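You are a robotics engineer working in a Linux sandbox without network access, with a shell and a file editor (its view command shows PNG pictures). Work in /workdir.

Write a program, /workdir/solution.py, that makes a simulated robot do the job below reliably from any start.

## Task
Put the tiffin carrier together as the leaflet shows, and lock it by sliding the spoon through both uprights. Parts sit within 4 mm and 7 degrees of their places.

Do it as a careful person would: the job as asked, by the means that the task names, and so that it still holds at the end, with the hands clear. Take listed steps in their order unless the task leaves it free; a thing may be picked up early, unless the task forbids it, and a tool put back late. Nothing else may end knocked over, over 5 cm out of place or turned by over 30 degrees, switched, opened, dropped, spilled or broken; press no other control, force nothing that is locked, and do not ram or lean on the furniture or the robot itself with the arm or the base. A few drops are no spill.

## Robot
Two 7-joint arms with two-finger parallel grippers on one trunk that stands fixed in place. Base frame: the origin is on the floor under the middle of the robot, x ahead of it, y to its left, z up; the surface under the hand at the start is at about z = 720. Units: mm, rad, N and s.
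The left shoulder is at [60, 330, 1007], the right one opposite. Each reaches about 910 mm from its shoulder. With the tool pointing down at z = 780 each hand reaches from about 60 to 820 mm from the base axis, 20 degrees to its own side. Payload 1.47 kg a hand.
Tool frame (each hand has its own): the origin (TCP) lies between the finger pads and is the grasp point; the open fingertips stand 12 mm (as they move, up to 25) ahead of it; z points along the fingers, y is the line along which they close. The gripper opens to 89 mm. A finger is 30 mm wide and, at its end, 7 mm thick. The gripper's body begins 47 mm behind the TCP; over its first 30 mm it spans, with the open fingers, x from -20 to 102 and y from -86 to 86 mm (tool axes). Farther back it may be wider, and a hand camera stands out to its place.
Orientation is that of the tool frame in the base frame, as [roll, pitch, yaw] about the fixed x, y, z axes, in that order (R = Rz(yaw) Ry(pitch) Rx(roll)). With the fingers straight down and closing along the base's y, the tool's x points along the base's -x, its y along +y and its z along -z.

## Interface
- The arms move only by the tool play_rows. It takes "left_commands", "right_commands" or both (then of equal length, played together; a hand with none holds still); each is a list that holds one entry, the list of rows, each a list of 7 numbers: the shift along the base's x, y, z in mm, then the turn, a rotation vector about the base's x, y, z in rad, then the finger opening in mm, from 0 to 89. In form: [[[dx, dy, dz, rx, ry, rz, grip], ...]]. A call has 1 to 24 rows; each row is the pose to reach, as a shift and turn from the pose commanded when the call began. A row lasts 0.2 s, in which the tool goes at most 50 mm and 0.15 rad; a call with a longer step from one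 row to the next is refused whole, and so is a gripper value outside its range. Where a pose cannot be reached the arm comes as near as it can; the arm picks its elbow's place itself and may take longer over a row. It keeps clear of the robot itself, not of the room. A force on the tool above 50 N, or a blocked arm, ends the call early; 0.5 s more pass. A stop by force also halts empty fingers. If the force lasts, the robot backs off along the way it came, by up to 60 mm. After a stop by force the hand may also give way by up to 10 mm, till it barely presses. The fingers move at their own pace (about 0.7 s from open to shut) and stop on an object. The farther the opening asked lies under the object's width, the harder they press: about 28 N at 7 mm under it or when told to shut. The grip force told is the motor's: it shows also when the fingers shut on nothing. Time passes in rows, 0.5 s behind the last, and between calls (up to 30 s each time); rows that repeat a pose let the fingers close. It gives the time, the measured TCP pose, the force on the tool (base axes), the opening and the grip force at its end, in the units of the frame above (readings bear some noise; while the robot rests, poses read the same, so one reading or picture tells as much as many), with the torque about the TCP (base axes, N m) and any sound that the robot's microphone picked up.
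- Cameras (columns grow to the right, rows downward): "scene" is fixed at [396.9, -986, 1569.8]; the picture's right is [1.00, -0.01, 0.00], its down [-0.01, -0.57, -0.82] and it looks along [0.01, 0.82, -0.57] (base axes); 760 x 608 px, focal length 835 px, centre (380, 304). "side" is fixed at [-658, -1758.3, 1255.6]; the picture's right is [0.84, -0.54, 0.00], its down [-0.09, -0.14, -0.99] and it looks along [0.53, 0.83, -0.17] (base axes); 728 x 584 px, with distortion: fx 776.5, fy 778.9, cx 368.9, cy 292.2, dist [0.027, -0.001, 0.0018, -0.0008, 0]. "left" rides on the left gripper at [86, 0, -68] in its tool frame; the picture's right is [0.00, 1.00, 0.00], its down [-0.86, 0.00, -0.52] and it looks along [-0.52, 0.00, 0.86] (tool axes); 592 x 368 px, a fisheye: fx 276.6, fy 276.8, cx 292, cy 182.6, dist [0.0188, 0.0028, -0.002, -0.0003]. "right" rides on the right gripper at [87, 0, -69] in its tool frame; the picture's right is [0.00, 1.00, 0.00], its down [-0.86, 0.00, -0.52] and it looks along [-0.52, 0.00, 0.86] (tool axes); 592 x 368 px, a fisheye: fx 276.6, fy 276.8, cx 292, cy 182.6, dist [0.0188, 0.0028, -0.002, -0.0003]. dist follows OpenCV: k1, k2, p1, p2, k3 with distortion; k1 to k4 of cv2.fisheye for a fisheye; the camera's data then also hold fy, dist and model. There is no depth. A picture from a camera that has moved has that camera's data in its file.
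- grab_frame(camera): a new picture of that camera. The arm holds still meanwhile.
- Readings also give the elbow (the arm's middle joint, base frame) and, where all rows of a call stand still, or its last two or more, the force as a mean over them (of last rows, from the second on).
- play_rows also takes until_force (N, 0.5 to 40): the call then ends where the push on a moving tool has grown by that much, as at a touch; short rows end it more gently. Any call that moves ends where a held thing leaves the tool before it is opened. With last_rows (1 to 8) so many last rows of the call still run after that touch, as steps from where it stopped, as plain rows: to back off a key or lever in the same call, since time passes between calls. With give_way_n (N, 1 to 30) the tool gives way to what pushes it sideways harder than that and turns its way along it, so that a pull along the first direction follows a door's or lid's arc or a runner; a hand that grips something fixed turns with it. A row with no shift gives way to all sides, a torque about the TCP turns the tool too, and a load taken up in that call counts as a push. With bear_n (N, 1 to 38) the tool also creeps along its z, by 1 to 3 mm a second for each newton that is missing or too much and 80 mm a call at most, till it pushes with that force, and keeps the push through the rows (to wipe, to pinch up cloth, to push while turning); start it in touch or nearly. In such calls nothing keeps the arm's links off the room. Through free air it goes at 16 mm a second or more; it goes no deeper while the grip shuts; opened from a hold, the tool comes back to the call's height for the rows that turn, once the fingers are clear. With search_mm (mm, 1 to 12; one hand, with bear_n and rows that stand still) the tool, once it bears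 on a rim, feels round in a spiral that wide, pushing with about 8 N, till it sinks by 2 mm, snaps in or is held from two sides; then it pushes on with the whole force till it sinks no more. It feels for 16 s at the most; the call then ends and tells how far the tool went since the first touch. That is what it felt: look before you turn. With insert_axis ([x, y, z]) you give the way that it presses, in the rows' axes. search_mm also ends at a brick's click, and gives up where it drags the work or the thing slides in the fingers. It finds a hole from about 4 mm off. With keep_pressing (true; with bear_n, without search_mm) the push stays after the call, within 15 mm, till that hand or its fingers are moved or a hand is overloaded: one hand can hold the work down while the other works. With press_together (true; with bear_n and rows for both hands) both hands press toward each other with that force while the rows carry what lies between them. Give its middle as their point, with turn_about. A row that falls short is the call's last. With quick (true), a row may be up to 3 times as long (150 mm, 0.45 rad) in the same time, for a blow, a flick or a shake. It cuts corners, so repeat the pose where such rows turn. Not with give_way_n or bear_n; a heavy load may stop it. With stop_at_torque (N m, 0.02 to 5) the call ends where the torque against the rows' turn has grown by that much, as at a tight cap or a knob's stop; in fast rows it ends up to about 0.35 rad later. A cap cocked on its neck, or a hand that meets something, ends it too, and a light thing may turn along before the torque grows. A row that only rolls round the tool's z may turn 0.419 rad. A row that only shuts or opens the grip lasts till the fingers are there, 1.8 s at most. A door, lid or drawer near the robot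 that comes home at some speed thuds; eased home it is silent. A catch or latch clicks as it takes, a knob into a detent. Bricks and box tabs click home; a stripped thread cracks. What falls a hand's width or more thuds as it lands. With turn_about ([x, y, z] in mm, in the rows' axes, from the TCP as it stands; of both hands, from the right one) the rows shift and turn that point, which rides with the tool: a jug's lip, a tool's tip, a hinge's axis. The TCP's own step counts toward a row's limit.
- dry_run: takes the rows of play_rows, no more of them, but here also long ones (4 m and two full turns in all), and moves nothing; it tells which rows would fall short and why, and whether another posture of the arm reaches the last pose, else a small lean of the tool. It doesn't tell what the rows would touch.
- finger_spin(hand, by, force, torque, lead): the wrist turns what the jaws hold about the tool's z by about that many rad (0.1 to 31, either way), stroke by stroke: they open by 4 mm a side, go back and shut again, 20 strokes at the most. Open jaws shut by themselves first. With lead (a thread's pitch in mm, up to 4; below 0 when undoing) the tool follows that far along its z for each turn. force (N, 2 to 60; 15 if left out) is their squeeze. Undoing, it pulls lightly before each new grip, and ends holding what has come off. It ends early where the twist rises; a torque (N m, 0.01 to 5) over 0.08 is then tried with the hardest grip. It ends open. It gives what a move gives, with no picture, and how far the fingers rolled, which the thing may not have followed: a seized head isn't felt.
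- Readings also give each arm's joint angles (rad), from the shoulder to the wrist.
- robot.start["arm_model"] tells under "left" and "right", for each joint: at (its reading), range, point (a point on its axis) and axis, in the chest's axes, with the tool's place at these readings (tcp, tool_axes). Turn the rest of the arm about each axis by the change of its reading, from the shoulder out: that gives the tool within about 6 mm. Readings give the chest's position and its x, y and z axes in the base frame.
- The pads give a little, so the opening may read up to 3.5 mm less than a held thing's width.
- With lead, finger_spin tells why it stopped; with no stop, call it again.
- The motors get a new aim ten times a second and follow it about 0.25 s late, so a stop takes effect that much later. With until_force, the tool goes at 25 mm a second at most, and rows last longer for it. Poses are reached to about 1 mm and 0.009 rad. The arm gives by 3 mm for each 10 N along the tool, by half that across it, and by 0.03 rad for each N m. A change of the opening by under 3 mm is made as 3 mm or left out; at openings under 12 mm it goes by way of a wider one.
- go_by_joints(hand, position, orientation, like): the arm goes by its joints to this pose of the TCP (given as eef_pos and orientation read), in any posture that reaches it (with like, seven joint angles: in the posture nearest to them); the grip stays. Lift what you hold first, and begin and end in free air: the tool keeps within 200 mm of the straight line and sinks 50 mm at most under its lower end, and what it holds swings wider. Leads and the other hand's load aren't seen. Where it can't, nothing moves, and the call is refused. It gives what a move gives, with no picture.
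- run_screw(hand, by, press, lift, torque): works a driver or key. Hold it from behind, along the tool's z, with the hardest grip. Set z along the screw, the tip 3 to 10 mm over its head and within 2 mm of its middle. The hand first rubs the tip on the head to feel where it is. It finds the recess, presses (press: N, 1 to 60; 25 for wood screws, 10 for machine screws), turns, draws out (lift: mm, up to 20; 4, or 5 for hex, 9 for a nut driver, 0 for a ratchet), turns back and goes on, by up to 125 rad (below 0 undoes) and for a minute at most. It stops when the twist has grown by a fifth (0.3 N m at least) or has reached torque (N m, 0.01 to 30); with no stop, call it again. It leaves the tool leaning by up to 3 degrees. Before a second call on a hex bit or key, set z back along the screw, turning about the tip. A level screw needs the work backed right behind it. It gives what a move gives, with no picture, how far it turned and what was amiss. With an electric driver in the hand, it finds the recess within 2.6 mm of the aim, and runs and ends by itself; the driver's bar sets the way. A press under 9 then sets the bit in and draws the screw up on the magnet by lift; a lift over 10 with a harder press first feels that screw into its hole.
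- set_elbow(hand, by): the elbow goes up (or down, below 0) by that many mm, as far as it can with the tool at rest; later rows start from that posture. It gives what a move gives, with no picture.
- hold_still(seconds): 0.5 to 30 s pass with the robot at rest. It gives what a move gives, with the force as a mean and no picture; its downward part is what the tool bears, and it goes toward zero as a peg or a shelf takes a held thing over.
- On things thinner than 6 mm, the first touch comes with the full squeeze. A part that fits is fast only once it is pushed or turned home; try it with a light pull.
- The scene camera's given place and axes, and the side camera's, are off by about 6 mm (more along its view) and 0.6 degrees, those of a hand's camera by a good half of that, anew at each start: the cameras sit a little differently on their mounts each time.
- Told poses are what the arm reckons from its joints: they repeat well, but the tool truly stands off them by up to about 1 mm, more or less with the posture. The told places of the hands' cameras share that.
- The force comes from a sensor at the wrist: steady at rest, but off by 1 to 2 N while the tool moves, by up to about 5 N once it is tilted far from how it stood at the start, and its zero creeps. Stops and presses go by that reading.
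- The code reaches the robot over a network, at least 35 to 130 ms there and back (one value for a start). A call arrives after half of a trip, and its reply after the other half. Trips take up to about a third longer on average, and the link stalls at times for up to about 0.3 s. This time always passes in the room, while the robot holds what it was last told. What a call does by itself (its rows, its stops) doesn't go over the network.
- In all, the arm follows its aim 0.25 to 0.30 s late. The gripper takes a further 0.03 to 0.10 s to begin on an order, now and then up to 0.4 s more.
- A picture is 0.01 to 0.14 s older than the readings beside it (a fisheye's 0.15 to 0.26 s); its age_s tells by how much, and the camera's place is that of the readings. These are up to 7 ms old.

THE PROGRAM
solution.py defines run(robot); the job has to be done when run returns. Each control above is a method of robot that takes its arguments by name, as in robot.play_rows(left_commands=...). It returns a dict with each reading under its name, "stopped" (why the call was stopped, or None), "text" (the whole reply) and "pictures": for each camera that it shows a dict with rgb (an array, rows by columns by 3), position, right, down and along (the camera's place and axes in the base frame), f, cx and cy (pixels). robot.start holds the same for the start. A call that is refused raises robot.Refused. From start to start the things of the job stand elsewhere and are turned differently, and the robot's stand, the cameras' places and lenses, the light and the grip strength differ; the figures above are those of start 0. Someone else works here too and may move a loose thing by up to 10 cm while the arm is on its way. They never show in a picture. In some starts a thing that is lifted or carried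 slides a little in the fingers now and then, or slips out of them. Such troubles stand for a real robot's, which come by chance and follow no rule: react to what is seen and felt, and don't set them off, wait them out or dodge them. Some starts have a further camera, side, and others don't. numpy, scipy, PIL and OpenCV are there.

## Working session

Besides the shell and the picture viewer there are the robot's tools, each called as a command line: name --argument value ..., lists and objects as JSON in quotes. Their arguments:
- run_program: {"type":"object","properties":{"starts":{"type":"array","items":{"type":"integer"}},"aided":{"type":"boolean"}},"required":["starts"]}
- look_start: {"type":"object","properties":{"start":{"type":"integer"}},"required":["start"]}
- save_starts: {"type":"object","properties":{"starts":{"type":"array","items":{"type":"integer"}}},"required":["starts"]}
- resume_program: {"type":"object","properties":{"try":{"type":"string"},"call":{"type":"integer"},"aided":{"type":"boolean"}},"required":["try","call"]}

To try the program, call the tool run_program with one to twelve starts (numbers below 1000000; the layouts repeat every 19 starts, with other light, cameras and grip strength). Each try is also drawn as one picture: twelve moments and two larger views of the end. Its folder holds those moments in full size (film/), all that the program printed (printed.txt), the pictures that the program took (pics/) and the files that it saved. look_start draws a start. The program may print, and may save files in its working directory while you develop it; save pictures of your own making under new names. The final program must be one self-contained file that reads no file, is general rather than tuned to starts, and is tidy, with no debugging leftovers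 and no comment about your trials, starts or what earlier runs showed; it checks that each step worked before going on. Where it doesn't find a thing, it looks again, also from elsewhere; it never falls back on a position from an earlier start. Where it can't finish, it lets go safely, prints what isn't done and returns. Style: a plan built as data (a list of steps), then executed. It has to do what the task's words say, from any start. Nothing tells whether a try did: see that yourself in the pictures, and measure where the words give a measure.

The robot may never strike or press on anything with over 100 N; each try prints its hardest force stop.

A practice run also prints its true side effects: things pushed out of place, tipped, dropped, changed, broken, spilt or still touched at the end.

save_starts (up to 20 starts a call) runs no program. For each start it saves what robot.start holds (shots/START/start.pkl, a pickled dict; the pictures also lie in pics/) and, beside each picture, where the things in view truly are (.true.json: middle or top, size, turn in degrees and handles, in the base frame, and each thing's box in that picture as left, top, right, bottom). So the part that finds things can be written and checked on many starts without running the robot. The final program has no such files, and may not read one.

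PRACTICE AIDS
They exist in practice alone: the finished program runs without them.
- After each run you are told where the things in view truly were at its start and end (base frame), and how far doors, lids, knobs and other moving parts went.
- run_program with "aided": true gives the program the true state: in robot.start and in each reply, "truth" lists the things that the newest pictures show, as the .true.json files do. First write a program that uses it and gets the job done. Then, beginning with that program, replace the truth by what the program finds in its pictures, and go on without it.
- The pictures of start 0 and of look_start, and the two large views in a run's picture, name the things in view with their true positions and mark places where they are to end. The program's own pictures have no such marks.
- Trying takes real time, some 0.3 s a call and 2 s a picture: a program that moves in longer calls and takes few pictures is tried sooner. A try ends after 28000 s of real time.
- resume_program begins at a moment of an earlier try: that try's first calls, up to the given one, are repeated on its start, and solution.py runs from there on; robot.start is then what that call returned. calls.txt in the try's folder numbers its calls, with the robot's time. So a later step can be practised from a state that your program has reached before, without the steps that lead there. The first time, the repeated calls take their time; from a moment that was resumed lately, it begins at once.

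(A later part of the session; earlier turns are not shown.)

run_program --starts '[45,43,30,34,36,37,63,47,32,41,29,27]' --aided true

```text
start 45: the program ran to its end; ended at 606 s after 288 calls; force stops 0; side effects: none; picture: runs/012_start45/film.png
truly, at the start (base frame, mm): tiffin frame middle [474.0, 149.0, 819.0], turned 80.0 degrees; deep tiffin tin middle [329.0, 430.0, 751.0], turned -73.0 degrees; medium tiffin tin middle [381.0, -248.0, 746.0], turned 130.0 degrees; shallow tiffin tin middle [557.0, 501.0, 741.0], turned -93.0 degrees; tiffin lid middle [345.0, -50.0, 733.0], turned -65.0 degrees; tiffin handle middle [572.0, -143.0, 756.0], turned -133.0 degrees; tiffin spoon middle [580.0, 301.0, 744.0], turned -90.0 degrees; leaflet middle [763.0, -27.0, 853.0], turned -89.0 degrees
truly, at the end (base frame, mm): tiffin frame middle [474.0, 149.0, 819.0], turned 80.0 degrees; deep tiffin tin middle [475.0, 148.0, 755.0], turned -100.0 degrees; medium tiffin tin middle [475.0, 148.0, 806.0], turned -100.0 degrees; shallow tiffin tin middle [475.0, 148.0, 847.0], turned -99.0 degrees; tiffin lid middle [475.0, 149.0, 875.0], turned 164.0 degrees; tiffin handle middle [474.0, 148.0, 907.0], turned -100.0 degrees; tiffin spoon middle [477.0, 167.0, 894.0], turned 80.0 degrees
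The deep tin is in place.
Setback: the medium tin is not where it was.
The medium tin is in place.
The shallow tin is in place.
The lid is in place.
The handle is in place.
The spoon is in place.

start 43: the program ran to its end; ended at 605 s after 280 calls; force stops 0; side effects: none; picture: runs/012_start43/film.png
truly, at the start (base frame, mm): tiffin frame middle [348.0, 124.0, 819.0], turned -128.0 degrees; deep tiffin tin middle [290.0, 327.0, 751.0], turned 85.0 degrees; medium tiffin tin middle [374.0, -263.0, 746.0], turned 125.0 degrees; shallow tiffin tin middle [442.0, 461.0, 741.0], turned -12.0 degrees; tiffin lid middle [289.0, -43.0, 733.0], turned -93.0 degrees; tiffin handle middle [535.0, -22.0, 756.0], turned -1.0 degrees; tiffin spoon middle [530.0, 251.0, 744.0], turned -90.0 degrees; leaflet middle [741.0, -127.0, 853.0], turned -91.0 degrees
truly, at the end (base frame, mm): tiffin frame middle [348.0, 123.0, 819.0], turned -129.0 degrees; deep tiffin tin middle [348.0, 122.0, 755.0], turned 51.0 degrees; medium tiffin tin middle [348.0, 122.0, 806.0], turned 51.0 degrees; shallow tiffin tin middle [348.0, 121.0, 847.0], turned -129.0 degrees; tiffin lid middle [347.0, 123.0, 875.0], turned -78.0 degrees; tiffin handle middle [349.0, 123.0, 907.0], turned 51.0 degrees; tiffin spoon middle [554.0, 223.0, 725.0], turned -76.0 degrees
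The deep tin is in place.
Setback: the medium tin is not between the fingers.
The medium tin is in place.
Setback: the shallow tin cannot be made out in the fingers.
The shallow tin is in place.
The lid is in place.
The handle is in place.
Setback: the spoon has left the fingers.
Setback: the spoon has left the fingers.
Stopping: the spoon cannot be reached. Not done: spoon.

start 30: the program ran to its end; ended at 584 s after 273 calls; force stops 0; side effects: none; picture: runs/012_start30/film.png
truly, at the start (base frame, mm): tiffin frame middle [457.0, 68.0, 819.0], turned 52.0 degrees; deep tiffin tin middle [473.0, 238.0, 751.0], turned -16.0 degrees; medium tiffin tin middle [485.0, -312.0, 746.0], turned -69.0 degrees; shallow tiffin tin middle [462.0, 530.0, 741.0], turned 69.0 degrees; tiffin lid middle [447.0, -118.0, 733.0], turned -134.0 degrees; tiffin handle middle [626.0, 26.0, 756.0], turned 95.0 degrees; tiffin spoon middle [630.0, 251.0, 744.0], turned -90.0 degrees
truly, at the end (base frame, mm): tiffin frame middle [457.0, 68.0, 819.0], turned 53.0 degrees; deep tiffin tin middle [457.0, 69.0, 755.0], turned 53.0 degrees; medium tiffin tin middle [456.0, 69.0, 806.0], turned -128.0 degrees; shallow tiffin tin middle [456.0, 68.0, 847.0], turned -128.0 degrees; tiffin lid middle [457.0, 68.0, 875.0], turned 158.0 degrees; tiffin handle middle [457.0, 69.0, 907.0], turned 54.0 degrees; tiffin spoon middle [468.0, 83.0, 894.0], turned 52.0 degrees
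The deep tin is in place.
The medium tin is in place.
The shallow tin is in place.
The lid is in place.
The handle is in place.
The spoon is in place.

start 34: the program ran to its end; ended at 594 s after 285 calls; force stops 0; side effects: none; picture: runs/012_start34/film.png
truly, at the start (base frame, mm): tiffin frame middle [304.0, 20.0, 819.0], turned 55.0 degrees; deep tiffin tin middle [310.0, 226.0, 751.0], turned -17.0 degrees; medium tiffin tin middle [536.0, -300.0, 746.0], turned 96.0 degrees; shallow tiffin tin middle [568.0, 404.0, 741.0], turned -49.0 degrees; tiffin lid middle [357.0, -195.0, 733.0], turned 8.0 degrees; tiffin handle middle [477.0, -42.0, 756.0], turned -99.0 degrees; tiffin spoon middle [530.0, 201.0, 744.0], turned -90.0 degrees
truly, at the end (base frame, mm): tiffin frame middle [304.0, 20.0, 819.0], turned 57.0 degrees; deep tiffin tin middle [305.0, 21.0, 755.0], turned -123.0 degrees; medium tiffin tin middle [305.0, 20.0, 806.0], turned 57.0 degrees; shallow tiffin tin middle [304.0, 21.0, 847.0], turned 57.0 degrees; tiffin lid middle [304.0, 21.0, 875.0], turned -140.0 degrees; tiffin handle middle [304.0, 20.0, 907.0], turned -122.0 degrees; tiffin spoon middle [495.0, 139.0, 725.0], turned -112.0 degrees
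Setback: the carrier has moved.
The deep tin is in place.
Setback: the medium tin cannot be made out in the fingers.
Setback: the medium tin has left the fingers.
The medium tin is in place.
The shallow tin is in place.
Setback: the lid is not between the fingers.
The lid is in place.
The handle is in place.
Setback: the spoon has left the fingers.
Stopping: the spoon cannot be reached. Not done: spoon.

start 36: the program ran to its end; ended at 578 s after 284 calls; force stops 0; side effects: none; picture: runs/012_start36/film.png
truly, at the start (base frame, mm): tiffin frame middle [352.0, 105.0, 819.0], turned 40.0 degrees; deep tiffin tin middle [312.0, 280.0, 751.0], turned -37.0 degrees; medium tiffin tin middle [302.0, -190.0, 746.0], turned 168.0 degrees; shallow tiffin tin middle [482.0, 478.0, 741.0], turned -177.0 degrees; tiffin lid middle [356.0, -47.0, 733.0], turned -93.0 degrees; tiffin handle middle [496.0, 68.0, 756.0], turned -66.0 degrees; tiffin spoon middle [530.0, 301.0, 744.0], turned -90.0 degrees; leaflet middle [706.0, -198.0, 853.0], turned -88.0 degrees
truly, at the end (base frame, mm): tiffin frame middle [352.0, 105.0, 819.0], turned 40.0 degrees; deep tiffin tin middle [353.0, 105.0, 755.0], turned 40.0 degrees; medium tiffin tin middle [353.0, 105.0, 806.0], turned 40.0 degrees; shallow tiffin tin middle [353.0, 105.0, 847.0], turned -140.0 degrees; tiffin lid middle [353.0, 105.0, 875.0], turned 156.0 degrees; tiffin handle middle [351.0, 104.0, 907.0], turned 40.0 degrees; tiffin spoon middle [366.0, 116.0, 894.0], turned 40.0 degrees
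Setback: the deep tin is not where it was.
The deep tin is in place.
The medium tin is in place.
The shallow tin is in place.
The lid is in place.
The handle is in place.
The spoon is in place.

start 37: the program ran to its end; ended at 663 s after 291 calls; force stops 0; side effects: none; picture: runs/012_start37/film.png
truly, at the start (base frame, mm): tiffin frame middle [486.0, 43.0, 819.0], turned -8.0 degrees; deep tiffin tin middle [451.0, 249.0, 751.0], turned 116.0 degrees; medium tiffin tin middle [460.0, -373.0, 746.0], turned -7.0 degrees; shallow tiffin tin middle [502.0, 448.0, 741.0], turned -44.0 degrees; tiffin lid middle [338.0, -128.0, 733.0], turned -128.0 degrees; tiffin handle middle [488.0, -146.0, 756.0], turned -129.0 degrees; tiffin spoon middle [580.0, 251.0, 744.0], turned -90.0 degrees; leaflet middle [793.0, -111.0, 853.0], turned -100.0 degrees
truly, at the end (base frame, mm): tiffin frame middle [486.0, 43.0, 819.0], turned -8.0 degrees; deep tiffin tin middle [486.0, 43.0, 755.0], turned 171.0 degrees; medium tiffin tin middle [487.0, 44.0, 806.0], turned 172.0 degrees; shallow tiffin tin middle [486.0, 42.0, 847.0], turned 172.0 degrees; tiffin lid middle [486.0, 43.0, 875.0], turned 102.0 degrees; tiffin handle middle [575.0, 117.0, 735.0], turned -87.0 degrees; tiffin spoon middle [578.0, 235.0, 762.0], turned -77.0 degrees
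Setback: the deep tin has left the fingers.
Setback: the deep tin has left the fingers.
The deep tin is in place.
Setback: the medium tin has left the fingers.
The medium tin is in place.
The shallow tin is in place.
The lid is in place.
Setback: the handle has left the fingers.
Stopping: the handle cannot be found. Not done: handle, spoon.

start 63: the program ran to its end; ended at 764 s after 382 calls; force stops 0; side effects: none; picture: runs/012_start63/film.png
truly, at the start (base frame, mm): tiffin frame middle [540.0, 225.0, 819.0], turned -43.0 degrees; deep tiffin tin middle [570.0, 419.0, 751.0], turned 15.0 degrees; medium tiffin tin middle [646.0, -301.0, 746.0], turned -47.0 degrees; shallow tiffin tin middle [878.0, 177.0, 741.0], turned -108.0 degrees; tiffin lid middle [506.0, -26.0, 733.0], turned 84.0 degrees; tiffin handle middle [664.0, 61.0, 756.0], turned -19.0 degrees; tiffin spoon middle [730.0, 251.0, 744.0], turned -90.0 degrees
truly, at the end (base frame, mm): tiffin frame middle [541.0, 225.0, 819.0], turned -43.0 degrees; deep tiffin tin middle [542.0, 225.0, 755.0], turned -43.0 degrees; medium tiffin tin middle [541.0, 225.0, 806.0], turned 137.0 degrees; shallow tiffin tin middle [541.0, 225.0, 847.0], turned -73.0 degrees; tiffin lid middle [541.0, 225.0, 876.0], turned 8.0 degrees; tiffin handle middle [541.0, 225.0, 908.0], turned -44.0 degrees; tiffin spoon middle [529.0, 236.0, 894.0], turned 137.0 degrees
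The deep tin is in place.
The medium tin is in place.
The shallow tin is in place.
Setback: the lid has stopped 3 mm short.
Setback: the lid has stopped 3 mm short.
Setback: the lid has stopped 3 mm short.
Setback: the lid has stopped 3 mm short.
Setback: the lid has stopped 3 mm short.
The lid is in place.
The handle is in place.
The spoon is in place.

start 47: the program ran to its end; ended at 630 s after 298 calls; force stops 0; side effects: none; picture: runs/012_start47/film.png
truly, at the start (base frame, mm): tiffin frame middle [557.0, -148.0, 819.0], turned -90.0 degrees; deep tiffin tin middle [426.0, 137.0, 751.0], turned -147.0 degrees; medium tiffin tin middle [617.0, -327.0, 746.0], turned 62.0 degrees; shallow tiffin tin middle [616.0, 391.0, 741.0], turned -154.0 degrees; tiffin lid middle [413.0, -38.0, 733.0], turned -172.0 degrees; tiffin handle middle [586.0, -4.0, 756.0], turned 57.0 degrees; tiffin spoon middle [630.0, 201.0, 744.0], turned -90.0 degrees
truly, at the end (base frame, mm): tiffin frame middle [557.0, -153.0, 819.0], turned -90.0 degrees; deep tiffin tin middle [559.0, -152.0, 755.0], turned -90.0 degrees; medium tiffin tin middle [558.0, -152.0, 806.0], turned 90.0 degrees; shallow tiffin tin middle [557.0, -153.0, 847.0], turned 90.0 degrees; tiffin lid middle [557.0, -152.0, 875.0], turned 132.0 degrees; tiffin handle middle [557.0, -154.0, 907.0], turned 91.0 degrees; tiffin spoon middle [558.0, -133.0, 894.0], turned 91.0 degrees
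The deep tin is in place.
The medium tin is in place.
The shallow tin is in place.
The lid is in place.
The handle is in place.
Setback: the spoon has met an upright.
The spoon is in place.

start 32: the program ran to its end; ended at 691 s after 330 calls; force stops 0; side effects: none; picture: runs/012_start32/film.png
truly, at the start (base frame, mm): tiffin frame middle [492.0, 95.0, 819.0], turned 65.0 degrees; deep tiffin tin middle [393.0, 281.0, 751.0], turned -3.0 degrees; medium tiffin tin middle [330.0, -250.0, 746.0], turned -80.0 degrees; shallow tiffin tin middle [554.0, 495.0, 741.0], turned -67.0 degrees; tiffin lid middle [349.0, -88.0, 733.0], turned 112.0 degrees; tiffin handle middle [551.0, -69.0, 756.0], turned -116.0 degrees; tiffin spoon middle [580.0, 301.0, 744.0], turned -90.0 degrees; leaflet middle [806.0, -129.0, 853.0], turned -98.0 degrees
truly, at the end (base frame, mm): tiffin frame middle [489.0, 86.0, 819.0], turned 66.0 degrees; deep tiffin tin middle [490.0, 87.0, 755.0], turned 66.0 degrees; medium tiffin tin middle [489.0, 87.0, 806.0], turned -114.0 degrees; shallow tiffin tin middle [489.0, 86.0, 847.0], turned 66.0 degrees; tiffin lid middle [490.0, 86.0, 875.0], turned -36.0 degrees; tiffin handle middle [488.0, 85.0, 907.0], turned -113.0 degrees; tiffin spoon middle [497.0, 103.0, 894.0], turned 66.0 degrees
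Setback: the deep tin is not where it was.
The deep tin is in place.
The medium tin is in place.
The shallow tin is in place.
The lid is in place.
The handle is in place.
Setback: the spoon has met an upright.
The spoon is in place.

start 41: the program ran to its end; ended at 609 s after 302 calls; force stops 0; side effects: none; picture: runs/012_start41/film.png
truly, at the start (base frame, mm): tiffin frame middle [338.0, 224.0, 819.0], turned -27.0 degrees; deep tiffin tin middle [344.0, 503.0, 751.0], turned -82.0 degrees; medium tiffin tin middle [481.0, -216.0, 746.0], turned -122.0 degrees; shallow tiffin tin middle [496.0, 627.0, 741.0], turned -179.0 degrees; tiffin lid middle [451.0, 50.0, 733.0], turned -109.0 degrees; tiffin handle middle [668.0, 272.0, 756.0], turned 36.0 degrees; tiffin spoon middle [530.0, 351.0, 744.0], turned -90.0 degrees; leaflet middle [731.0, -70.0, 853.0], turned -94.0 degrees
truly, at the end (base frame, mm): tiffin frame middle [338.0, 224.0, 819.0], turned -26.0 degrees; deep tiffin tin middle [339.0, 224.0, 755.0], turned -27.0 degrees; medium tiffin tin middle [339.0, 224.0, 806.0], turned 153.0 degrees; shallow tiffin tin middle [338.0, 224.0, 847.0], turned 153.0 degrees; tiffin lid middle [338.0, 224.0, 875.0], turned -135.0 degrees; tiffin handle middle [338.0, 224.0, 907.0], turned -25.0 degrees; tiffin spoon middle [353.0, 216.0, 894.0], turned -26.0 degrees
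Setback: the deep tin is not where it was.
The deep tin is in place.
The medium tin is in place.
The shallow tin is in place.
The lid is in place.
The handle is in place.
The spoon is in place.

start 29: the program ran to its end; ended at 581 s after 282 calls; force stops 0; side effects: none; picture: runs/012_start29/film.png
truly, at the start (base frame, mm): tiffin frame middle [427.0, 144.0, 819.0], turned -13.0 degrees; deep tiffin tin middle [397.0, 338.0, 751.0], turned -89.0 degrees; medium tiffin tin middle [423.0, -200.0, 746.0], turned -176.0 degrees; shallow tiffin tin middle [533.0, 365.0, 741.0], turned 101.0 degrees; tiffin lid middle [474.0, -50.0, 733.0], turned 178.0 degrees; tiffin handle middle [608.0, -56.0, 756.0], turned 66.0 degrees; tiffin spoon middle [630.0, 251.0, 744.0], turned -90.0 degrees
truly, at the end (base frame, mm): tiffin frame middle [427.0, 144.0, 819.0], turned -13.0 degrees; deep tiffin tin middle [427.0, 143.0, 755.0], turned -13.0 degrees; medium tiffin tin middle [427.0, 143.0, 806.0], turned -13.0 degrees; shallow tiffin tin middle [427.0, 144.0, 847.0], turned -13.0 degrees; tiffin lid middle [427.0, 144.0, 875.0], turned 137.0 degrees; tiffin handle middle [427.0, 144.0, 907.0], turned -13.0 degrees; tiffin spoon middle [445.0, 140.0, 894.0], turned -13.0 degrees
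The deep tin is in place.
Setback: the medium tin is not where it was.
The medium tin is in place.
The shallow tin is in place.
The lid is in place.
The handle is in place.
The spoon is in place.

start 27: the program ran to its end; ended at 537 s after 276 calls; force stops 0; side effects: none; picture: runs/012_start27/film.png
truly, at the start (base frame, mm): tiffin frame middle [282.0, 151.0, 819.0], turned -178.0 degrees; deep tiffin tin middle [274.0, 359.0, 751.0], turned 74.0 degrees; medium tiffin tin middle [333.0, -172.0, 746.0], turned 148.0 degrees; shallow tiffin tin middle [319.0, 579.0, 741.0], turned 124.0 degrees; tiffin lid middle [385.0, -5.0, 733.0], turned -95.0 degrees; tiffin handle middle [540.0, 104.0, 756.0], turned 97.0 degrees; tiffin spoon middle [530.0, 351.0, 744.0], turned -90.0 degrees; leaflet middle [756.0, 18.0, 853.0], turned -84.0 degrees
truly, at the end (base frame, mm): tiffin frame middle [283.0, 151.0, 819.0], turned -177.0 degrees; deep tiffin tin middle [284.0, 151.0, 755.0], turned 4.0 degrees; medium tiffin tin middle [283.0, 150.0, 806.0], turned -177.0 degrees; shallow tiffin tin middle [283.0, 151.0, 847.0], turned 4.0 degrees; tiffin lid middle [282.0, 152.0, 875.0], turned -92.0 degrees; tiffin handle middle [283.0, 151.0, 907.0], turned 4.0 degrees; tiffin spoon middle [570.0, 330.0, 722.0], turned -114.0 degrees
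The deep tin is in place.
The medium tin is in place.
The shallow tin is in place.
The lid is in place.
The handle is in place.
Setback: the spoon cannot be made out in the fingers.
Setback: the spoon cannot be made out in the fingers.
Setback: the spoon cannot be made out in the fingers.
Setback: the spoon cannot be made out in the fingers.
Setback: the spoon cannot be made out in the fingers.
Setback: the spoon cannot be made out in the fingers.
Setback: the spoon cannot be made out in the fingers.
Setback: the spoon cannot be made out in the fingers.
Setback: the spoon cannot be made out in the fingers.
Setback: the spoon cannot be made out in the fingers.
Setback: the spoon cannot be made out in the fingers.
Setback: the spoon cannot be made out in the fingers.
Stopping: the spoon would not go home. Not done: spoon.
```

```bash
cd /workdir && for s in 43 34 37 27; do echo "=========== $s"; grep -n "TRUE\|PRINT\|=== grasp\|left the tool" runs/012_start$s/log.txt | cut -d: -f2- | cut -c1-150 | awk '/=== grasp/{buf=$0; next} {buf=buf"\n"$0} /left the fingers|Stopping|made out/{print buf; buf="..."}' | head -70; done
```

```text
=========== 43
126 301s === grasp shallow tin left [0.0 -51.0 36.0] [0.00 -0.00 -1.00] twin 180
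136 323s    TRUE shallow tin in tool [0.6 -50.0 36.7 0.6 1.0] [722.0, 766.0] tool [431 411 781] w 4.8
137 323s PRINT Setback: the shallow tin cannot be made out in the fingers.
242 528s === grasp spoon left [77.3 0.0 6.0] [-0.15 -0.00 -0.99] twin 0
243 535s    TRUE spoon at [530.0 251.0 744.0 -90.0 0.0] [741.0, 747.0] tool [530 174 1000] w 47.3
252 554s    TRUE spoon in tool [-76.6 -0.6 19.4 -0.1 0.0] [766.0, 772.0] tool [530 173 777] w 26.3
254 556s play_rows stopped in row 4 (left hand): the held thing left the tool; the comman [] [528.9 173.6 864.6] F [0.50 0.00 -0.60] w 0.0
254 556s    TRUE spoon in tool [-56.1 2.8 127.3 2.9 180.0] [744.0, 750.0] tool [529 174 865] w 0.0
254 556s PRINT Setback: the spoon has left the fingers.
261 563s === grasp spoon left [77.3 0.0 6.0] [-0.15 -0.00 -0.99] twin 0
271 588s    TRUE spoon in tool [-79.6 -0.9 16.7 -0.5 180.0] [769.0, 775.0] tool [530 166 777] w 26.9
273 591s play_rows stopped in row 10 (left hand): the held thing left the tool; the comma ['heard: thud'] [530.0 165.6 999.0] F [0.70 0.10 -0.10] w 0.
273 591s    TRUE spoon in tool [-15.5 -27.9 278.2 11.5 5.0] [720.0, 731.0] tool [530 166 999] w 0.0
273 591s PRINT Setback: the spoon has left the fingers.
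...
274 592s    TRUE spoon at [554.0 223.0 725.0 -76.0 6.0] [719.0, 732.0] tool [530 166 999] w 45.9
279 597s PRINT Stopping: the spoon cannot be reached. Not done: spoon.
=========== 34
78 181s === grasp medium tin right [0.0 -51.0 42.0] [0.00 -0.00 -1.00] twin 0
79 191s    TRUE medium tin at [536.0 -300.0 746.0 96.0 0.0] [720.0, 772.0] tool [586 -293 1000] w 35.9
87 208s    TRUE medium tin at [539.0 -301.0 746.0 97.0 0.0] [720.0, 772.0] tool [588 -295 762] w 4.8
88 210s    TRUE medium tin in tool [0.0 -49.2 41.0 0.2 0.0] [720.0, 772.0] tool [587 -295 787] w 4.8
89 210s PRINT Setback: the medium tin cannot be made out in the fingers.
...
90 212s play_rows stopped in row 10 (right hand): the held thing left the tool; the comm ['heard: thud'] [586.3 -295.3 999.9] F [-0.40 -0.10 0.10] w 0
90 212s    TRUE medium tin in tool [12.0 6.7 252.9 -21.8 1.0] [720.0, 773.0] tool [586 -295 1000] w 0.0
90 212s PRINT Setback: the medium tin has left the fingers.
266 554s === grasp spoon left [77.3 0.0 6.0] [-0.15 -0.00 -0.99] twin 0
267 561s    TRUE spoon at [530.0 201.0 744.0 -90.0 0.0] [741.0, 747.0] tool [530 125 1001] w 47.4
276 579s    TRUE spoon in tool [-75.4 0.2 19.2 0.1 0.0] [766.0, 772.0] tool [530 125 777] w 26.3
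278 581s play_rows stopped in row 8 (left hand): the held thing left the tool; the comman ['heard: thud'] [530.0 124.2 963.0] F [-0.60 0.20 -0.90] w 0
278 581s    TRUE spoon in tool [21.9 34.6 237.5 -21.9 2.0] [719.0, 730.0] tool [530 124 963] w 0.0
278 581s PRINT Setback: the spoon has left the fingers.
...
279 583s    TRUE spoon at [495.0 139.0 725.0 -112.0 2.0] [719.0, 730.0] tool [530 124 963] w 45.9
284 587s PRINT Stopping: the spoon cannot be reached. Not done: spoon.
=========== 37
19 42s === grasp deep tin right [0.0 -51.0 52.0] [0.00 -0.00 -1.00] twin 180
20 77s    TRUE deep tin at [451.0 249.0 751.0 116.0 0.0] [720.0, 782.0] tool [406 226 1000] w 36.0
29 94s    TRUE deep tin in tool [-0.0 -49.5 20.6 179.8 0.0] [745.0, 807.0] tool [406 227 797] w 4.8
31 97s play_rows stopped in row 10 (right hand): the held thing left the tool; the comm ['heard: thud'] [405.6 227.2 998.0] F [-0.30 0.60 -0.90] w 0.0
31 97s    TRUE deep tin in tool [-9.4 10.1 247.0 176.8 0.0] [720.0, 782.0] tool [406 227 998] w 0.0
31 97s PRINT Setback: the deep tin has left the fingers.
38 103s === grasp deep tin right [0.0 -51.0 52.0] [0.00 -0.00 -1.00] twin 0
48 125s    TRUE deep tin in tool [0.6 -49.2 20.8 -179.8 0.0] [744.0, 807.0] tool [346 212 797] w 4.8
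51 133s play_rows stopped in row 19 (right hand): the held thing left the tool; the comm ['heard: thud'] [434.1 159.5 999.7] F [-0.80 0.10 -0.10] w 0.
51 133s    TRUE deep tin in tool [6.3 -7.1 248.7 176.1 0.0] [720.0, 782.0] tool [434 160 1000] w 0.0
51 133s PRINT Setback: the deep tin has left the fingers.
95 213s === grasp medium tin right [0.0 -51.0 42.0] [0.00 -0.00 -1.00] twin 180
96 217s    TRUE medium tin at [460.0 -373.0 746.0 -7.0 0.0] [720.0, 772.0] tool [453 -423 1000] w 36.0
105 236s    TRUE medium tin in tool [-0.3 -50.0 16.3 0.4 0.0] [745.0, 797.0] tool [453 -424 787] w 4.8
108 241s play_rows stopped in row 7 (right hand): the held thing left the tool; the comma ['heard: thud'] [463.6 -368.4 1000.2] F [-0.10 0.60 0.40] w 
108 241s    TRUE medium tin in tool [-1.0 -22.1 253.1 -10.1 1.0] [719.0, 775.0] tool [464 -368 1000] w 0.0
108 241s PRINT Setback: the medium tin has left the fingers.
233 470s === grasp handle left [0.0 0.0 64.0] [0.00 -0.00 -1.00] twin 0
234 476s    TRUE handle at [488.0 -146.0 756.0 -129.0 0.0] [720.0, 793.0] tool [487 -123 1000] w 43.3
244 494s    TRUE handle in tool [-0.0 -0.2 28.2 -179.8 0.0] [745.0, 818.0] tool [488 -146 809] w 15.5
249 505s play_rows stopped in row 12 (left hand): the held thing left the tool; the comma ['heard: thud'] [459.3 209.3 1016.3] F [-0.20 0.30 -0.50] w 
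249 505s    TRUE handle in tool [79.3 39.7 252.3 -91.7 37.0] [719.0, 811.0] tool [459 209 1016] w 0.0
249 505s PRINT Setback: the handle has left the fingers.
...
250 506s    TRUE handle at [575.0 117.0 735.0 -87.0 104.0] [707.0, 763.0] tool [459 209 1016] w 44.0
290 629s PRINT Stopping: the handle cannot be found. Not done: handle, spoon.
=========== 27
209 427s === grasp spoon left [77.3 0.0 6.0] [-0.15 -0.00 -0.99] twin 0
210 432s    TRUE spoon at [530.0 351.0 744.0 -90.0 0.0] [741.0, 747.0] tool [530 275 1000] w 44.1
219 450s    TRUE spoon in tool [-76.0 -0.2 20.2 -0.2 0.0] [765.0, 771.0] tool [530 274 776] w 27.6
222 458s    TRUE spoon in tool [-56.2 -35.7 28.4 -29.4 19.0] [955.0, 1005.0] tool [225 308 1000] w 30.4
223 458s PRINT Setback: the spoon cannot be made out in the fingers.
...
227 462s PRINT Setback: the spoon cannot be made out in the fingers.
...
231 467s PRINT Setback: the spoon cannot be made out in the fingers.
...
235 472s PRINT Setback: the spoon cannot be made out in the fingers.
...
239 476s PRINT Setback: the spoon cannot be made out in the fingers.
...
243 481s PRINT Setback: the spoon cannot be made out in the fingers.
...
247 486s PRINT Setback: the spoon cannot be made out in the fingers.
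...
251 491s PRINT Setback: the spoon cannot be made out in the fingers.
...
255 495s PRINT Setback: the spoon cannot be made out in the fingers.
...
259 500s PRINT Setback: the spoon cannot be made out in the fingers.
...
263 504s PRINT Setback: the spoon cannot be made out in the fingers.
...
267 509s PRINT Setback: the spoon cannot be made out in the fingers.
...
267 509s PRINT Stopping: the spoon would not go home. Not done: spoon.
```

```bash
cd /workdir && for s in 45 43 30 34 36 37 63 47 32 41 29 27; do echo "=========== $s"; grep "in tool\|PRINT Set\|=== grasp" runs/012_start$s/log.txt | awk '/=== grasp/{printf "\n%s %s:", $5,$6; next} /PRINT/{sub(/.*Setback:/,""); printf " <%s>", $0; next} {match($0,/\[[^]]*\]/); printf " %s%s", $2, substr($0,RSTART,RLENGTH)}' | cut -c1-330; echo; done
```

```text
=========== 45

deep tin: 101s[-0.6 -49.1 21.7 -180.0 0.0] 104s[-0.1 -49.6 21.5 179.9 0.0] 118s[-0.5 -50.0 21.3 -180.0 0.0] 128s[-1.1 -49.1 21.0 179.6 0.0]
medium tin: < the medium tin is not where it was.>
medium tin: 196s[0.6 -48.5 15.8 179.8 0.0] 204s[-0.8 -49.9 16.6 -179.5 0.0] 213s[-0.2 -49.9 16.3 179.9 0.0] 215s[-0.4 -49.5 16.1 -180.0 0.0] 221s[-0.4 -49.9 16.3 179.9 0.0] 224s[-0.2 -49.5 16.2 -180.0 0.0] 225s[-0.1 -49.5 16.2 179.9 0.0] 234s[-0.9 -49.2 16.0 -180.0 0.0]
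shallow tin: 266s[-0.5 -49.4 15.1 179.8 0.0]
lid left: 340s[-1.1 0.7 21.7 -66.6 0.0]
handle right: 418s[-0.1 0.0 27.1 -179.9 0.0] 424s[-0.7 0.6 27.5 180.0 0.0] 438s[0.2 1.1 27.8 -179.8 0.0] 445s[-0.1 0.6 27.4 179.7 0.0]
spoon left: 496s[-73.8 -0.2 6.2 0.0 0.0] 534s[-75.9 0.3 7.0 -0.5 1.0] 540s[-136.2 165.8 252.0 -114.8 1.0] 544s[-75.7 0.2 7.4 -0.6 3.0]

=========== 43

deep tin: 143s[-0.4 49.7 21.2 0.2 0.0]
medium tin: < the medium tin is not between the fingers.>
medium tin: 245s[0.1 -50.4 16.1 0.3 0.0] 252s[-0.3 -49.9 23.9 0.1 0.0] 255s[-0.1 -49.1 30.0 0.7 0.0]
shallow tin: 323s[0.6 -50.0 36.7 0.6 1.0] < the shallow tin cannot be made out in the fingers.> 336s[-0.5 -48.6 43.3 -0.2 3.0] 344s[-0.1 -48.9 43.4 -0.0 5.0] 349s[0.2 -48.8 43.4 -0.0 1.0]
lid left: 402s[-0.3 0.0 21.0 -96.4 0.0] 411s[-6.9 -0.1 24.0 -98.6 3.0] 422s[-7.2 -0.3 24.3 -98.4 0.0]
handle left: 474s[0.4 0.5 27.7 0.2 0.0]
spoon left: 554s[-76.6 -0.6 19.4 -0.1 0.0] 556s[-56.1 2.8 127.3 2.9 180.0] < the spoon has left the fingers.>
spoon left: 588s[-79.6 -0.9 16.7 -0.5 180.0] 591s[-15.5 -27.9 278.2 11.5 5.0] < the spoon has left the fingers.>

=========== 30

deep tin: 95s[-0.9 -50.3 20.9 0.6 0.0]
medium tin: 169s[1.3 49.9 15.6 178.0 0.0]
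shallow tin: 246s[-1.1 -50.2 14.8 0.2 0.0] 268s[0.8 -49.1 14.8 -0.3 0.0]
lid left: 324s[-0.4 -0.8 21.8 -134.4 0.0] 334s[-0.1 1.3 21.5 -134.8 0.0]
handle left: 395s[0.4 -0.4 27.9 -0.3 0.0]
spoon left: 472s[-75.4 -0.2 19.3 -0.2 0.0] 514s[-105.4 -177.3 235.4 102.9 1.0] 519s[-75.4 -1.0 20.4 -0.9 1.0]

=========== 34

deep tin: 93s[0.1 -49.2 21.4 179.8 0.0] 100s[1.2 -50.2 20.3 -179.7 1.0] 109s[1.0 -50.2 20.4 179.8 1.0] < the carrier has moved.> 152s[1.3 -49.6 20.6 -179.7 0.0]
medium tin: 210s[0.0 -49.2 41.0 0.2 0.0] < the medium tin cannot be made out in the fingers.> 212s[12.0 6.7 252.9 -21.8 1.0] < the medium tin has left the fingers.>
medium tin: 242s[0.5 -49.0 16.4 0.4 0.0]
shallow tin: 319s[-0.4 -50.1 14.7 -179.9 0.0] 322s[-0.5 -49.9 16.9 -179.9 0.0] 349s[0.7 -50.1 16.7 179.9 0.0]
lid left: < the lid is not between the fingers.>
lid left: 428s[0.2 0.4 22.0 -45.1 0.0]
handle left: 504s[0.4 0.0 27.6 179.6 0.0] 510s[0.3 0.0 27.5 -180.0 0.0]
spoon left: 579s[-75.4 0.2 19.2 0.1 0.0] 581s[21.9 34.6 237.5 -21.9 2.0] < the spoon has left the fingers.>

=========== 36

deep tin: < the deep tin is not where it was.>
deep tin: 111s[-0.1 -50.3 21.4 -0.5 0.0]
medium tin: 181s[-1.2 -48.8 16.0 -0.6 0.0] 189s[1.3 -49.8 15.7 -0.0 0.0]
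shallow tin: 257s[-0.1 -49.1 15.2 -180.0 0.0] 263s[-0.2 -49.8 15.6 179.9 0.0] 273s[-0.5 -50.1 15.9 -179.3 0.0]
lid left: 328s[-0.7 -0.1 21.9 -94.5 0.0]
handle left: 397s[-0.9 0.5 27.7 -0.2 0.0]
spoon left: 471s[-74.8 0.1 19.0 0.0 0.0] 502s[-75.1 -0.2 21.0 -0.3 2.0] 513s[-74.1 -182.7 217.3 90.5 2.0] 517s[-75.3 -0.3 21.3 -0.5 0.0]

=========== 37

deep tin: 94s[-0.0 -49.5 20.6 179.8 0.0] 97s[-9.4 10.1 247.0 176.8 0.0] < the deep tin has left the fingers.>
deep tin: 125s[0.6 -49.2 20.8 -179.8 0.0] 133s[6.3 -7.1 248.7 176.1 0.0] < the deep tin has left the fingers.>
deep tin: 166s[-0.3 50.1 21.7 179.7 0.0]
medium tin: 236s[-0.3 -50.0 16.3 0.4 0.0] 241s[-1.0 -22.1 253.1 -10.1 1.0] < the medium tin has left the fingers.>
medium tin: 270s[-0.4 -50.0 16.2 0.1 0.0] 273s[0.2 -49.2 20.4 0.1 0.0] 279s[-0.3 -49.5 23.7 -0.2 0.0]
shallow tin: 349s[0.5 49.7 15.1 -179.0 0.0]
lid left: 422s[-0.1 0.2 22.2 -128.7 0.0]
handle left: 494s[-0.0 -0.2 28.2 -179.8 0.0] 505s[79.3 39.7 252.3 -91.7 37.0] < the handle has left the fingers.>

=========== 63

deep tin: 96s[-0.3 -49.8 21.2 -0.3 0.0]
medium tin: 167s[-0.5 -49.2 16.4 179.6 1.0] 175s[0.3 -49.6 16.3 -179.6 0.0] 180s[-0.1 -50.4 16.3 179.5 0.0] 185s[0.2 -50.1 16.1 -179.9 0.0] 196s[0.3 -50.6 15.7 179.5 0.0]
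shallow tin: 241s[-0.1 -49.5 16.8 0.2 17.0] 248s[0.0 -49.2 17.3 -0.2 0.0]
lid left: 310s[0.3 -0.5 21.3 81.0 0.0] < the lid has stopped 3 mm short.> < the lid has stopped 3 mm short.> < the lid has stopped 3 mm short.> < the lid has stopped 3 mm short.> < the lid has stopped 3 mm short.>
handle left: 583s[0.4 -0.4 27.1 0.2 0.0]
spoon left: 653s[-74.2 0.4 5.5 0.1 0.0] 696s[-296.3 -190.9 302.8 -163.1 1.0] 698s[-136.9 163.0 258.7 -116.2 1.0] 702s[-74.2 -0.2 7.0 -0.6 0.0]

=========== 47

deep tin: 93s[0.2 -49.8 21.0 -179.7 0.0] 99s[-0.3 -49.8 21.7 180.0 0.0]
medium tin: 161s[0.2 -48.9 16.4 -0.3 1.0]
shallow tin: 233s[0.0 -49.8 14.8 179.6 0.0] 242s[-0.4 -50.3 15.2 -179.6 0.0] 255s[0.3 -50.0 15.4 179.9 0.0]
lid right: 310s[-0.3 -0.7 21.2 -168.2 0.0]
handle right: 380s[0.5 -0.0 27.6 -0.1 0.0]
spoon left: 458s[-76.1 -0.4 19.7 -0.9 0.0] 500s[-80.8 183.3 219.0 -93.2 2.0] 504s[-75.0 -0.2 21.2 -0.0 2.0] < the spoon has met an upright.> 527s[592.7 155.8 69.8 10.1 2.0] 528s[-75.3 -0.7 21.5 -0.7 2.0] 562s[-80.1 185.4 218.7 -92.3 2.0] 566s[-74.1 -1.0 22.4 -0.4 1.0] 600s[-74.0 -0.8 24.3 0.1 1.0]

=========== 32

deep tin: < the deep tin is not where it was.>
deep tin: 117s[-1.0 -49.9 21.1 0.5 0.0] 143s[1.0 -50.1 21.3 -0.1 0.0]
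medium tin: 189s[-1.0 -50.2 16.5 0.1 0.0]
shallow tin: 264s[0.1 -49.7 14.6 179.6 0.0] 272s[-1.2 -50.0 15.5 -179.5 1.0]
lid left: 341s[1.3 -1.1 21.2 107.8 0.0] 351s[0.7 0.9 21.1 107.2 0.0]
handle left: 421s[0.1 -0.4 28.0 -180.0 0.0] 424s[0.5 -0.4 27.8 179.9 0.0] 444s[0.8 -0.4 28.3 -179.8 1.0]
spoon left: 496s[-76.1 -0.1 18.7 0.2 0.0] 538s[-134.2 -162.9 214.9 117.5 1.0] 542s[-74.7 -0.1 19.6 0.0 1.0] < the spoon has met an upright.> 564s[814.5 127.7 67.7 -14.1 1.0] 565s[-74.1 -0.6 19.9 -0.5 1.0] 601s[-129.9 -163.8 213.4 116.7 1.0] 605s[-74.1 -0.1 20.1 -0.4 0.0] 643s[-74.3 -1.0 20.9 -0.4 2.0]
spoon left: 676s[-74.3 1.1 14.6 1.5 0.0]

=========== 41

deep tin: < the deep tin is not where it was.>
deep tin: 121s[-0.4 49.1 21.1 0.2 0.0]
medium tin: 190s[0.2 50.2 15.9 -179.9 0.0] 193s[0.4 49.5 16.3 180.0 0.0] 197s[-0.7 49.7 17.3 -179.7 0.0] 206s[0.3 49.5 16.4 179.8 0.0] 208s[0.6 50.3 17.2 -179.7 0.0] 212s[0.6 49.4 16.6 179.8 0.0]
shallow tin: 258s[-0.4 49.9 15.8 179.8 0.0] 265s[0.1 49.8 15.7 -179.5 0.0]
lid left: 330s[-0.2 0.5 21.5 -108.0 0.0]
handle left: 397s[-0.0 -0.0 27.1 0.4 0.0]
spoon left: 468s[-75.4 -0.9 18.9 0.0 0.0] 506s[-26.2 -298.2 170.8 34.0 1.0] 508s[-47.7 -180.1 196.2 81.0 1.0] 512s[-75.3 -0.5 20.2 -0.6 1.0]
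spoon right: 593s[-75.9 -0.5 18.8 0.4 0.0]

=========== 29

deep tin: 96s[0.1 -49.2 21.5 -0.2 0.0]
medium tin: < the medium tin is not where it was.>
medium tin: 189s[0.3 -50.1 15.9 -0.3 0.0]
shallow tin: 262s[-0.4 49.3 14.8 -0.4 0.0]
lid left: 334s[-0.1 -0.5 21.3 179.4 0.0]
handle left: 402s[0.6 0.6 28.1 0.2 0.0]
spoon left: 477s[-74.6 0.6 6.1 0.1 0.0] 516s[-14.7 -321.5 164.2 45.2 0.0] 519s[-57.7 -181.4 202.2 84.4 0.0] 522s[-74.4 0.3 6.5 -0.5 1.0]

=========== 27

deep tin: 97s[-0.1 -49.4 21.3 0.5 0.0]
medium tin: 168s[0.0 -49.8 16.1 -179.6 0.0]
shallow tin: 236s[-0.4 -49.6 15.8 0.3 0.0]
lid left: 309s[-0.9 -0.6 21.9 -95.9 0.0]
handle left: 376s[-0.3 -0.4 27.5 -0.0 0.0]
spoon left: 450s[-76.0 -0.2 20.2 -0.2 0.0] 458s[-56.2 -35.7 28.4 -29.4 19.0] < the spoon cannot be made out in the fingers.> < the spoon cannot be made out in the fingers.> < the spoon cannot be made out in the fingers.> < the spoon cannot be made out in the fingers.> < the spoon cannot be made out in the fingers.> < the spoon c
```

```bash
cd /workdir && awk '/STEP shallow/,/STEP handle/' runs/012_start63/log.txt | cut -c1-210 | head -75
```

```text
94 214s ######## STEP shallow tin
95 219s    TRUE shallow tin at [878.0 177.0 741.0 -108.0 0.0] [720.0, 762.0] tool [299 -520 1060] w 36.0
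96 219s === grasp shallow tin left [0.0 -51.0 36.0] [0.00 0.30 -0.96] twin 180
100 232s spot shallow tin [28] True 0.55[0.73 0.43]221 0.55[0.73 0.43]221 [878.1 177.3 720.0] 71.8 err [0.1 0.3 0.0] yaw -0.2 tilt 0.0/0
103 237s spot shallow tin [29] True 0.63[0.74 0.53]204 [878.0 176.8 720.0] 71.7 err [0.0 -0.2 0.0] yaw -0.3 tilt 0.0/0
105 240s    TRUE shallow tin at [879.0 176.0 754.0 -108.0 17.0] [719.0, 790.0] tool [830 193 756] w 4.8
106 241s    TRUE shallow tin in tool [-0.1 -49.5 16.8 0.2 17.0] [744.0, 815.0] tool [829 193 781] w 4.8
107 241s hold [30] shallow tin kept 0.50[0.46 0.53]193 slid 0.77[0.75 0.77]190 NEW [0.1 -49.5 37.9] [-0.3 -0.5 0.1] w 4.8 err [0.1 -0.0 -0.1] yaw -0.3 tilt 16.9/17
109 248s    TRUE shallow tin in tool [0.0 -49.2 17.3 -0.2 0.0] [962.0, 1005.0] tool [615 375 1000] w 4.8
110 248s hold [31] shallow tin kept 0.63[0.70 0.55]192 slid 0.62[0.70 0.55]192  [0.1 -49.5 37.9] [-0.3 -0.5 0.1] w 4.8 err [0.3 0.4 0.3] yaw 0.3 tilt 0.1/0
112 251s hold [32] shallow tin kept 0.68[0.74 0.62]192 slid 0.68[0.74 0.62]192  [0.1 -49.5 37.9] [-0.3 -0.5 0.1] w 4.8 err [0.1 0.2 0.3] yaw 0.3 tilt 0.1/0
112 251s spot carrier [32] True 0.57[0.65 0.49]191 0.57[0.65 0.49]191 [541.3 224.1 720.0] 137.1 err [0.3 -0.9 -0.0] yaw -0.9 tilt 0.0/0
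112 251s spot carrier [31, 32] True 0.57[0.53 0.59]617 [541.0 224.8 720.0] 136.0 err [-0.0 -0.2 -0.0] yaw -2.0 tilt 0.0/0
112 251s align 0.71[0.70]173 [541.6 226.0] 137.4 err [0.6 1.0 -0.0] yaw -0.6 tilt 0.0/0
115 260s hold [33] shallow tin kept 0.61[0.72 0.51]192 slid 0.61[0.73 0.51]192  [0.1 -49.5 37.9] [-0.3 -0.5 0.1] w 4.8 err [-0.1 -0.1 -0.3] yaw 0.6 tilt 0.1/1
115 260s check [33] 0.60[0.60 0.59]249 [-0.9 -1.5]
115 260s align 0.54[0.42 0.70]231 [541.6 225.7] 136.9 err [0.6 0.7 -0.0] yaw -1.1 tilt 0.0/0
118 264s hold [34] shallow tin kept 0.62[0.72 0.53]192 slid 0.63[0.73 0.54]192  [0.1 -49.5 37.9] [-0.3 -0.5 0.1] w 4.8 err [-0.1 0.3 0.5] yaw 0.0 tilt 0.2/0
118 264s check [34] 0.60[0.60 0.58]284 [-0.4 -1.4]
118 264s align 0.61[0.55 0.66]277 [541.8 225.9] 137.0 err [0.8 0.9 -0.0] yaw -1.0 tilt 0.0/0
119 266s hold_still  [] [508.1 189.8 934.1] F [-0.10 0.10 -0.70] w 4.8
121 271s hold_still  [] [507.9 189.3 916.6] F [-0.10 -0.10 -0.50] w 4.8
122 271s hold [35] shallow tin kept 0.66[0.73 0.59]183 slid 0.66[0.73 0.59]183  [0.1 -49.5 37.9] [-0.3 -0.5 0.1] w 4.8 err [-0.5 -0.2 -0.3] yaw 0.0 tilt 0.1/0
122 271s check [35] 0.59[0.60 0.57]290 [-1.3 -1.3]
124 274s hold [36] shallow tin kept 0.66[0.72 0.58]153 slid 0.66[0.73 0.58]152  [0.1 -49.5 37.9] [-0.3 -0.5 0.1] w 4.8 err [-0.5 -0.3 -0.5] yaw 0.0 tilt 0.1/0
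124 274s check [36] 0.58[0.59 0.55]342 [-0.9 -1.0]
125 278s play_rows stopped in row 10 (left hand): the force on the tool changed by as muc [] [508.3 189.3 863.9] F [0.00 0.00 0.90] w 4.8
125 278s let go [-0.3 -0.2 106.4] TRULY [0.0 1.4 106.0] yaw 0 tilt 0
126 279s    TRUE shallow tin at [542.0 226.0 847.0 -43.0 0.0] [826.0, 868.0] tool [508 189 864] w 36.0
132 287s spot carrier [37, 38] True 0.64[0.71 0.57]479 [541.3 225.0 720.0] 136.7 err [0.3 -0.0 -0.0] yaw -0.3 tilt 0.0/0
132 287s align 0.61[0.60]201 [540.9 224.6] 136.3 err [-0.1 -0.4 -0.0] yaw -0.7 tilt 0.0/0
132 287s spot shallow tin [37, 38] True 0.60[0.57 0.62]366 [542.4 225.8 826.5] -42.9 err [0.5 -0.2 0.5] yaw 0.1 tilt 0.1/0
132 287s home shallow tin True [0.80 1.96 0.01] TRULY [0.0 1.4 106.0] yaw 0 tilt 0
132 287s PRINT The shallow tin is in place.
132 287s ######## STEP lid
133 287s === grasp lid left [0.0 0.0 34.5] [0.00 -0.00 -1.00] twin 0
134 292s    TRUE lid at [506.0 -26.0 733.0 84.0 0.0] [720.0, 746.0] tool [504 -28 1000] w 46.0
137 301s spot lid [39] True 0.72[0.76 0.66]128 0.71[0.76 0.66]128 [505.7 -25.2 720.0] 1.2 err [-0.3 0.8 -0.0] yaw -0.0 tilt 0.0/0
140 306s spot lid [40] True 0.62[0.67 0.56]109 [505.3 -25.3 720.0] 2.0 err [-0.7 0.7 0.0] yaw -0.0 tilt 0.0/0
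143 310s    TRUE lid in tool [0.3 -0.5 21.3 81.0 0.0] [745.0, 771.0] tool [505 -25 779] w 21.6
144 310s hold [41] lid kept 0.54[0.74 0.41]112 slid 0.57[0.80 0.43]110 NEW [-0.2 -0.3 34.4] [-0.2 0.1 0.2] w 21.6 err [-0.5 -0.1 -0.1] yaw -0.0 tilt 0.4/0
147 316s hold [42] lid kept 0.58[0.69 0.48]111 slid 0.60[0.75 0.48]113  [-0.2 -0.3 34.4] [-0.2 0.1 0.2] w 21.6 err [-0.2 1.0 0.4] yaw 0.0 tilt 0.3/0
149 319s hold [43] lid kept 0.53[0.71 0.41]112 slid 0.64[0.81 0.51]112 NEW [1.0 0.0 33.6] [0.3 -0.1 0.3] w 21.6 err [0.1 -0.1 1.0] yaw 0.0 tilt 0.6/0
149 319s spot carrier [43] True 0.61[0.57 0.63]517 0.60[0.56 0.63]517 [541.1 225.2 720.0] 136.8 err [0.1 0.2 -0.0] yaw -0.2 tilt 0.0/0
149 319s spot carrier [42, 43] True 0.58[0.57 0.57]1029 [541.5 225.6 720.0] 137.3 err [0.5 0.6 0.0] yaw 0.3 tilt 0.0/0
149 319s align 0.40[0.29 0.60]275 [540.8 225.0] 136.7 err [-0.2 0.0 0.0] yaw -0.3 tilt 0.0/0
152 331s hold [44] lid kept 0.59[0.69 0.49]112 slid 0.56[0.67 0.47]111  [1.0 0.0 33.6] [0.3 -0.1 0.3] w 21.6 err [0.6 -0.8 1.1] yaw 0.0 tilt 0.4/0
152 331s check [44] 0.55[0.60 0.49]258 [1.2 0.9]
152 331s align 0.47[0.37 0.62]338 [540.9 225.1] 136.8 err [-0.1 0.1 0.0] yaw -0.2 tilt 0.0/0
153 333s hold_still  [] [540.1 226.0 964.0] F [0.00 0.20 -0.10] w 21.6
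155 336s hold_still  [] [540.1 226.1 953.6] F [0.00 0.30 -0.30] w 21.6
156 336s hold [45] lid kept 0.58[0.70 0.49]112 slid 0.58[0.70 0.48]112  [1.0 0.0 33.6] [0.3 -0.1 0.3] w 21.6 err [0.6 -0.7 0.9] yaw -0.0 tilt 0.2/0
156 336s check [45] 0.55[0.59 0.51]270 [1.0 0.8]
156 336s align 0.47[0.36 0.63]370 [540.9 225.1] 136.8 err [-0.1 0.1 0.0] yaw -0.2 tilt 0.0/0
157 338s hold_still  [] [540.1 226.1 953.6] F [0.00 0.30 -0.20] w 21.6
159 343s hold_still  [] [540.1 226.3 934.9] F [-0.10 0.30 -0.30] w 21.6
160 343s hold [46] lid kept 0.59[0.71 0.49]112 slid 0.58[0.71 0.48]113  [1.0 0.0 33.6] [0.3 -0.1 0.3] w 21.6 err [0.7 -0.6 1.1] yaw -0.0 tilt 0.2/0
160 343s check [46] 0.51[0.48 0.53]295 [0.1 -0.2]
162 345s hold [47] lid kept 0.57[0.70 0.47]103 slid 0.57[0.70 0.47]103  [1.0 0.0 33.6] [0.3 -0.1 0.3] w 21.6 err [1.0 -0.4 0.7] yaw -0.0 tilt 0.2/0
162 345s check [47] 0.56[0.52 0.59]344 [-0.0 -0.1]
163 348s play_rows stopped in row 7 (left hand): the force on the tool changed by as much [] [540.3 225.8 898.1] F [0.10 0.10 0.40] w 21.6
163 348s PRINT Setback: the lid has stopped 3 mm short.
168 356s hold [48] lid kept 0.63[0.63 0.60]112 slid 0.63[0.64 0.60]111  [1.0 0.0 33.6] [0.3 -0.1 0.3] w 21.6 err [0.1 -0.2 0.6] yaw 0.0 tilt 0.2/0
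170 359s hold [49] lid kept 0.61[0.59 0.61]112 slid 0.63[0.67 0.58]113  [1.0 0.0 33.6] [0.3 -0.1 0.3] w 21.6 err [0.5 -1.2 0.8] yaw -0.0 tilt 0.3/0
170 359s spot carrier [49] True 0.42[0.36 0.48]502 0.29[0.23 0.34]393 [541.2 224.9 720.0] 137.4 err [0.2 -0.1 0.0] yaw 0.4 tilt 0.0/0
170 359s spot carrier [48, 49] True 0.42[0.37 0.46]903 [540.9 225.1 720.0] 136.7 err [-0.1 0.1 0.0] yaw -0.3 tilt 0.0/0
170 359s align 0.43[0.33 0.56]259 [541.3 225.4] 136.9 err [0.3 0.4 0.0] yaw -0.1 tilt 0.0/0
173 371s hold [50] lid kept 0.60[0.60 0.58]111 slid 0.60[0.61 0.58]111  [1.0 0.0 33.6] [0.3 -0.1 0.3] w 21.6 err [0.6 -0.4 1.1] yaw -0.0 tilt 0.3/0
173 371s check [50] 0.45[0.46 0.42]309 [-0.4 -0.5]
173 371s align 0.41[0.31 0.57]312 [541.1 225.3] 136.7 err [0.1 0.3 0.0] yaw -0.3 tilt 0.0/0
174 373s hold_still  [] [541.7 226.6 964.9] F [-0.40 0.10 -1.30] w 21.6
176 376s hold_still  [] [541.1 226.3 954.0] F [-0.20 0.40 -1.50] w 21.6
177 376s hold [51] lid kept 0.61[0.63 0.57]111 slid 0.60[0.62 0.56]111  [1.0 0.0 33.6] [0.3 -0.1 0.3] w 21.6 err [0.0 -0.7 1.2] yaw -0.0 tilt 0.3/0
177 376s check [51] 0.45[0.42 0.46]317 [-0.4 -0.4]
177 376s align 0.52[0.45 0.58]368 [541.0 225.2] 136.5 err [-0.1 0.2 0.0] yaw -0.5 tilt 0.0/0
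```

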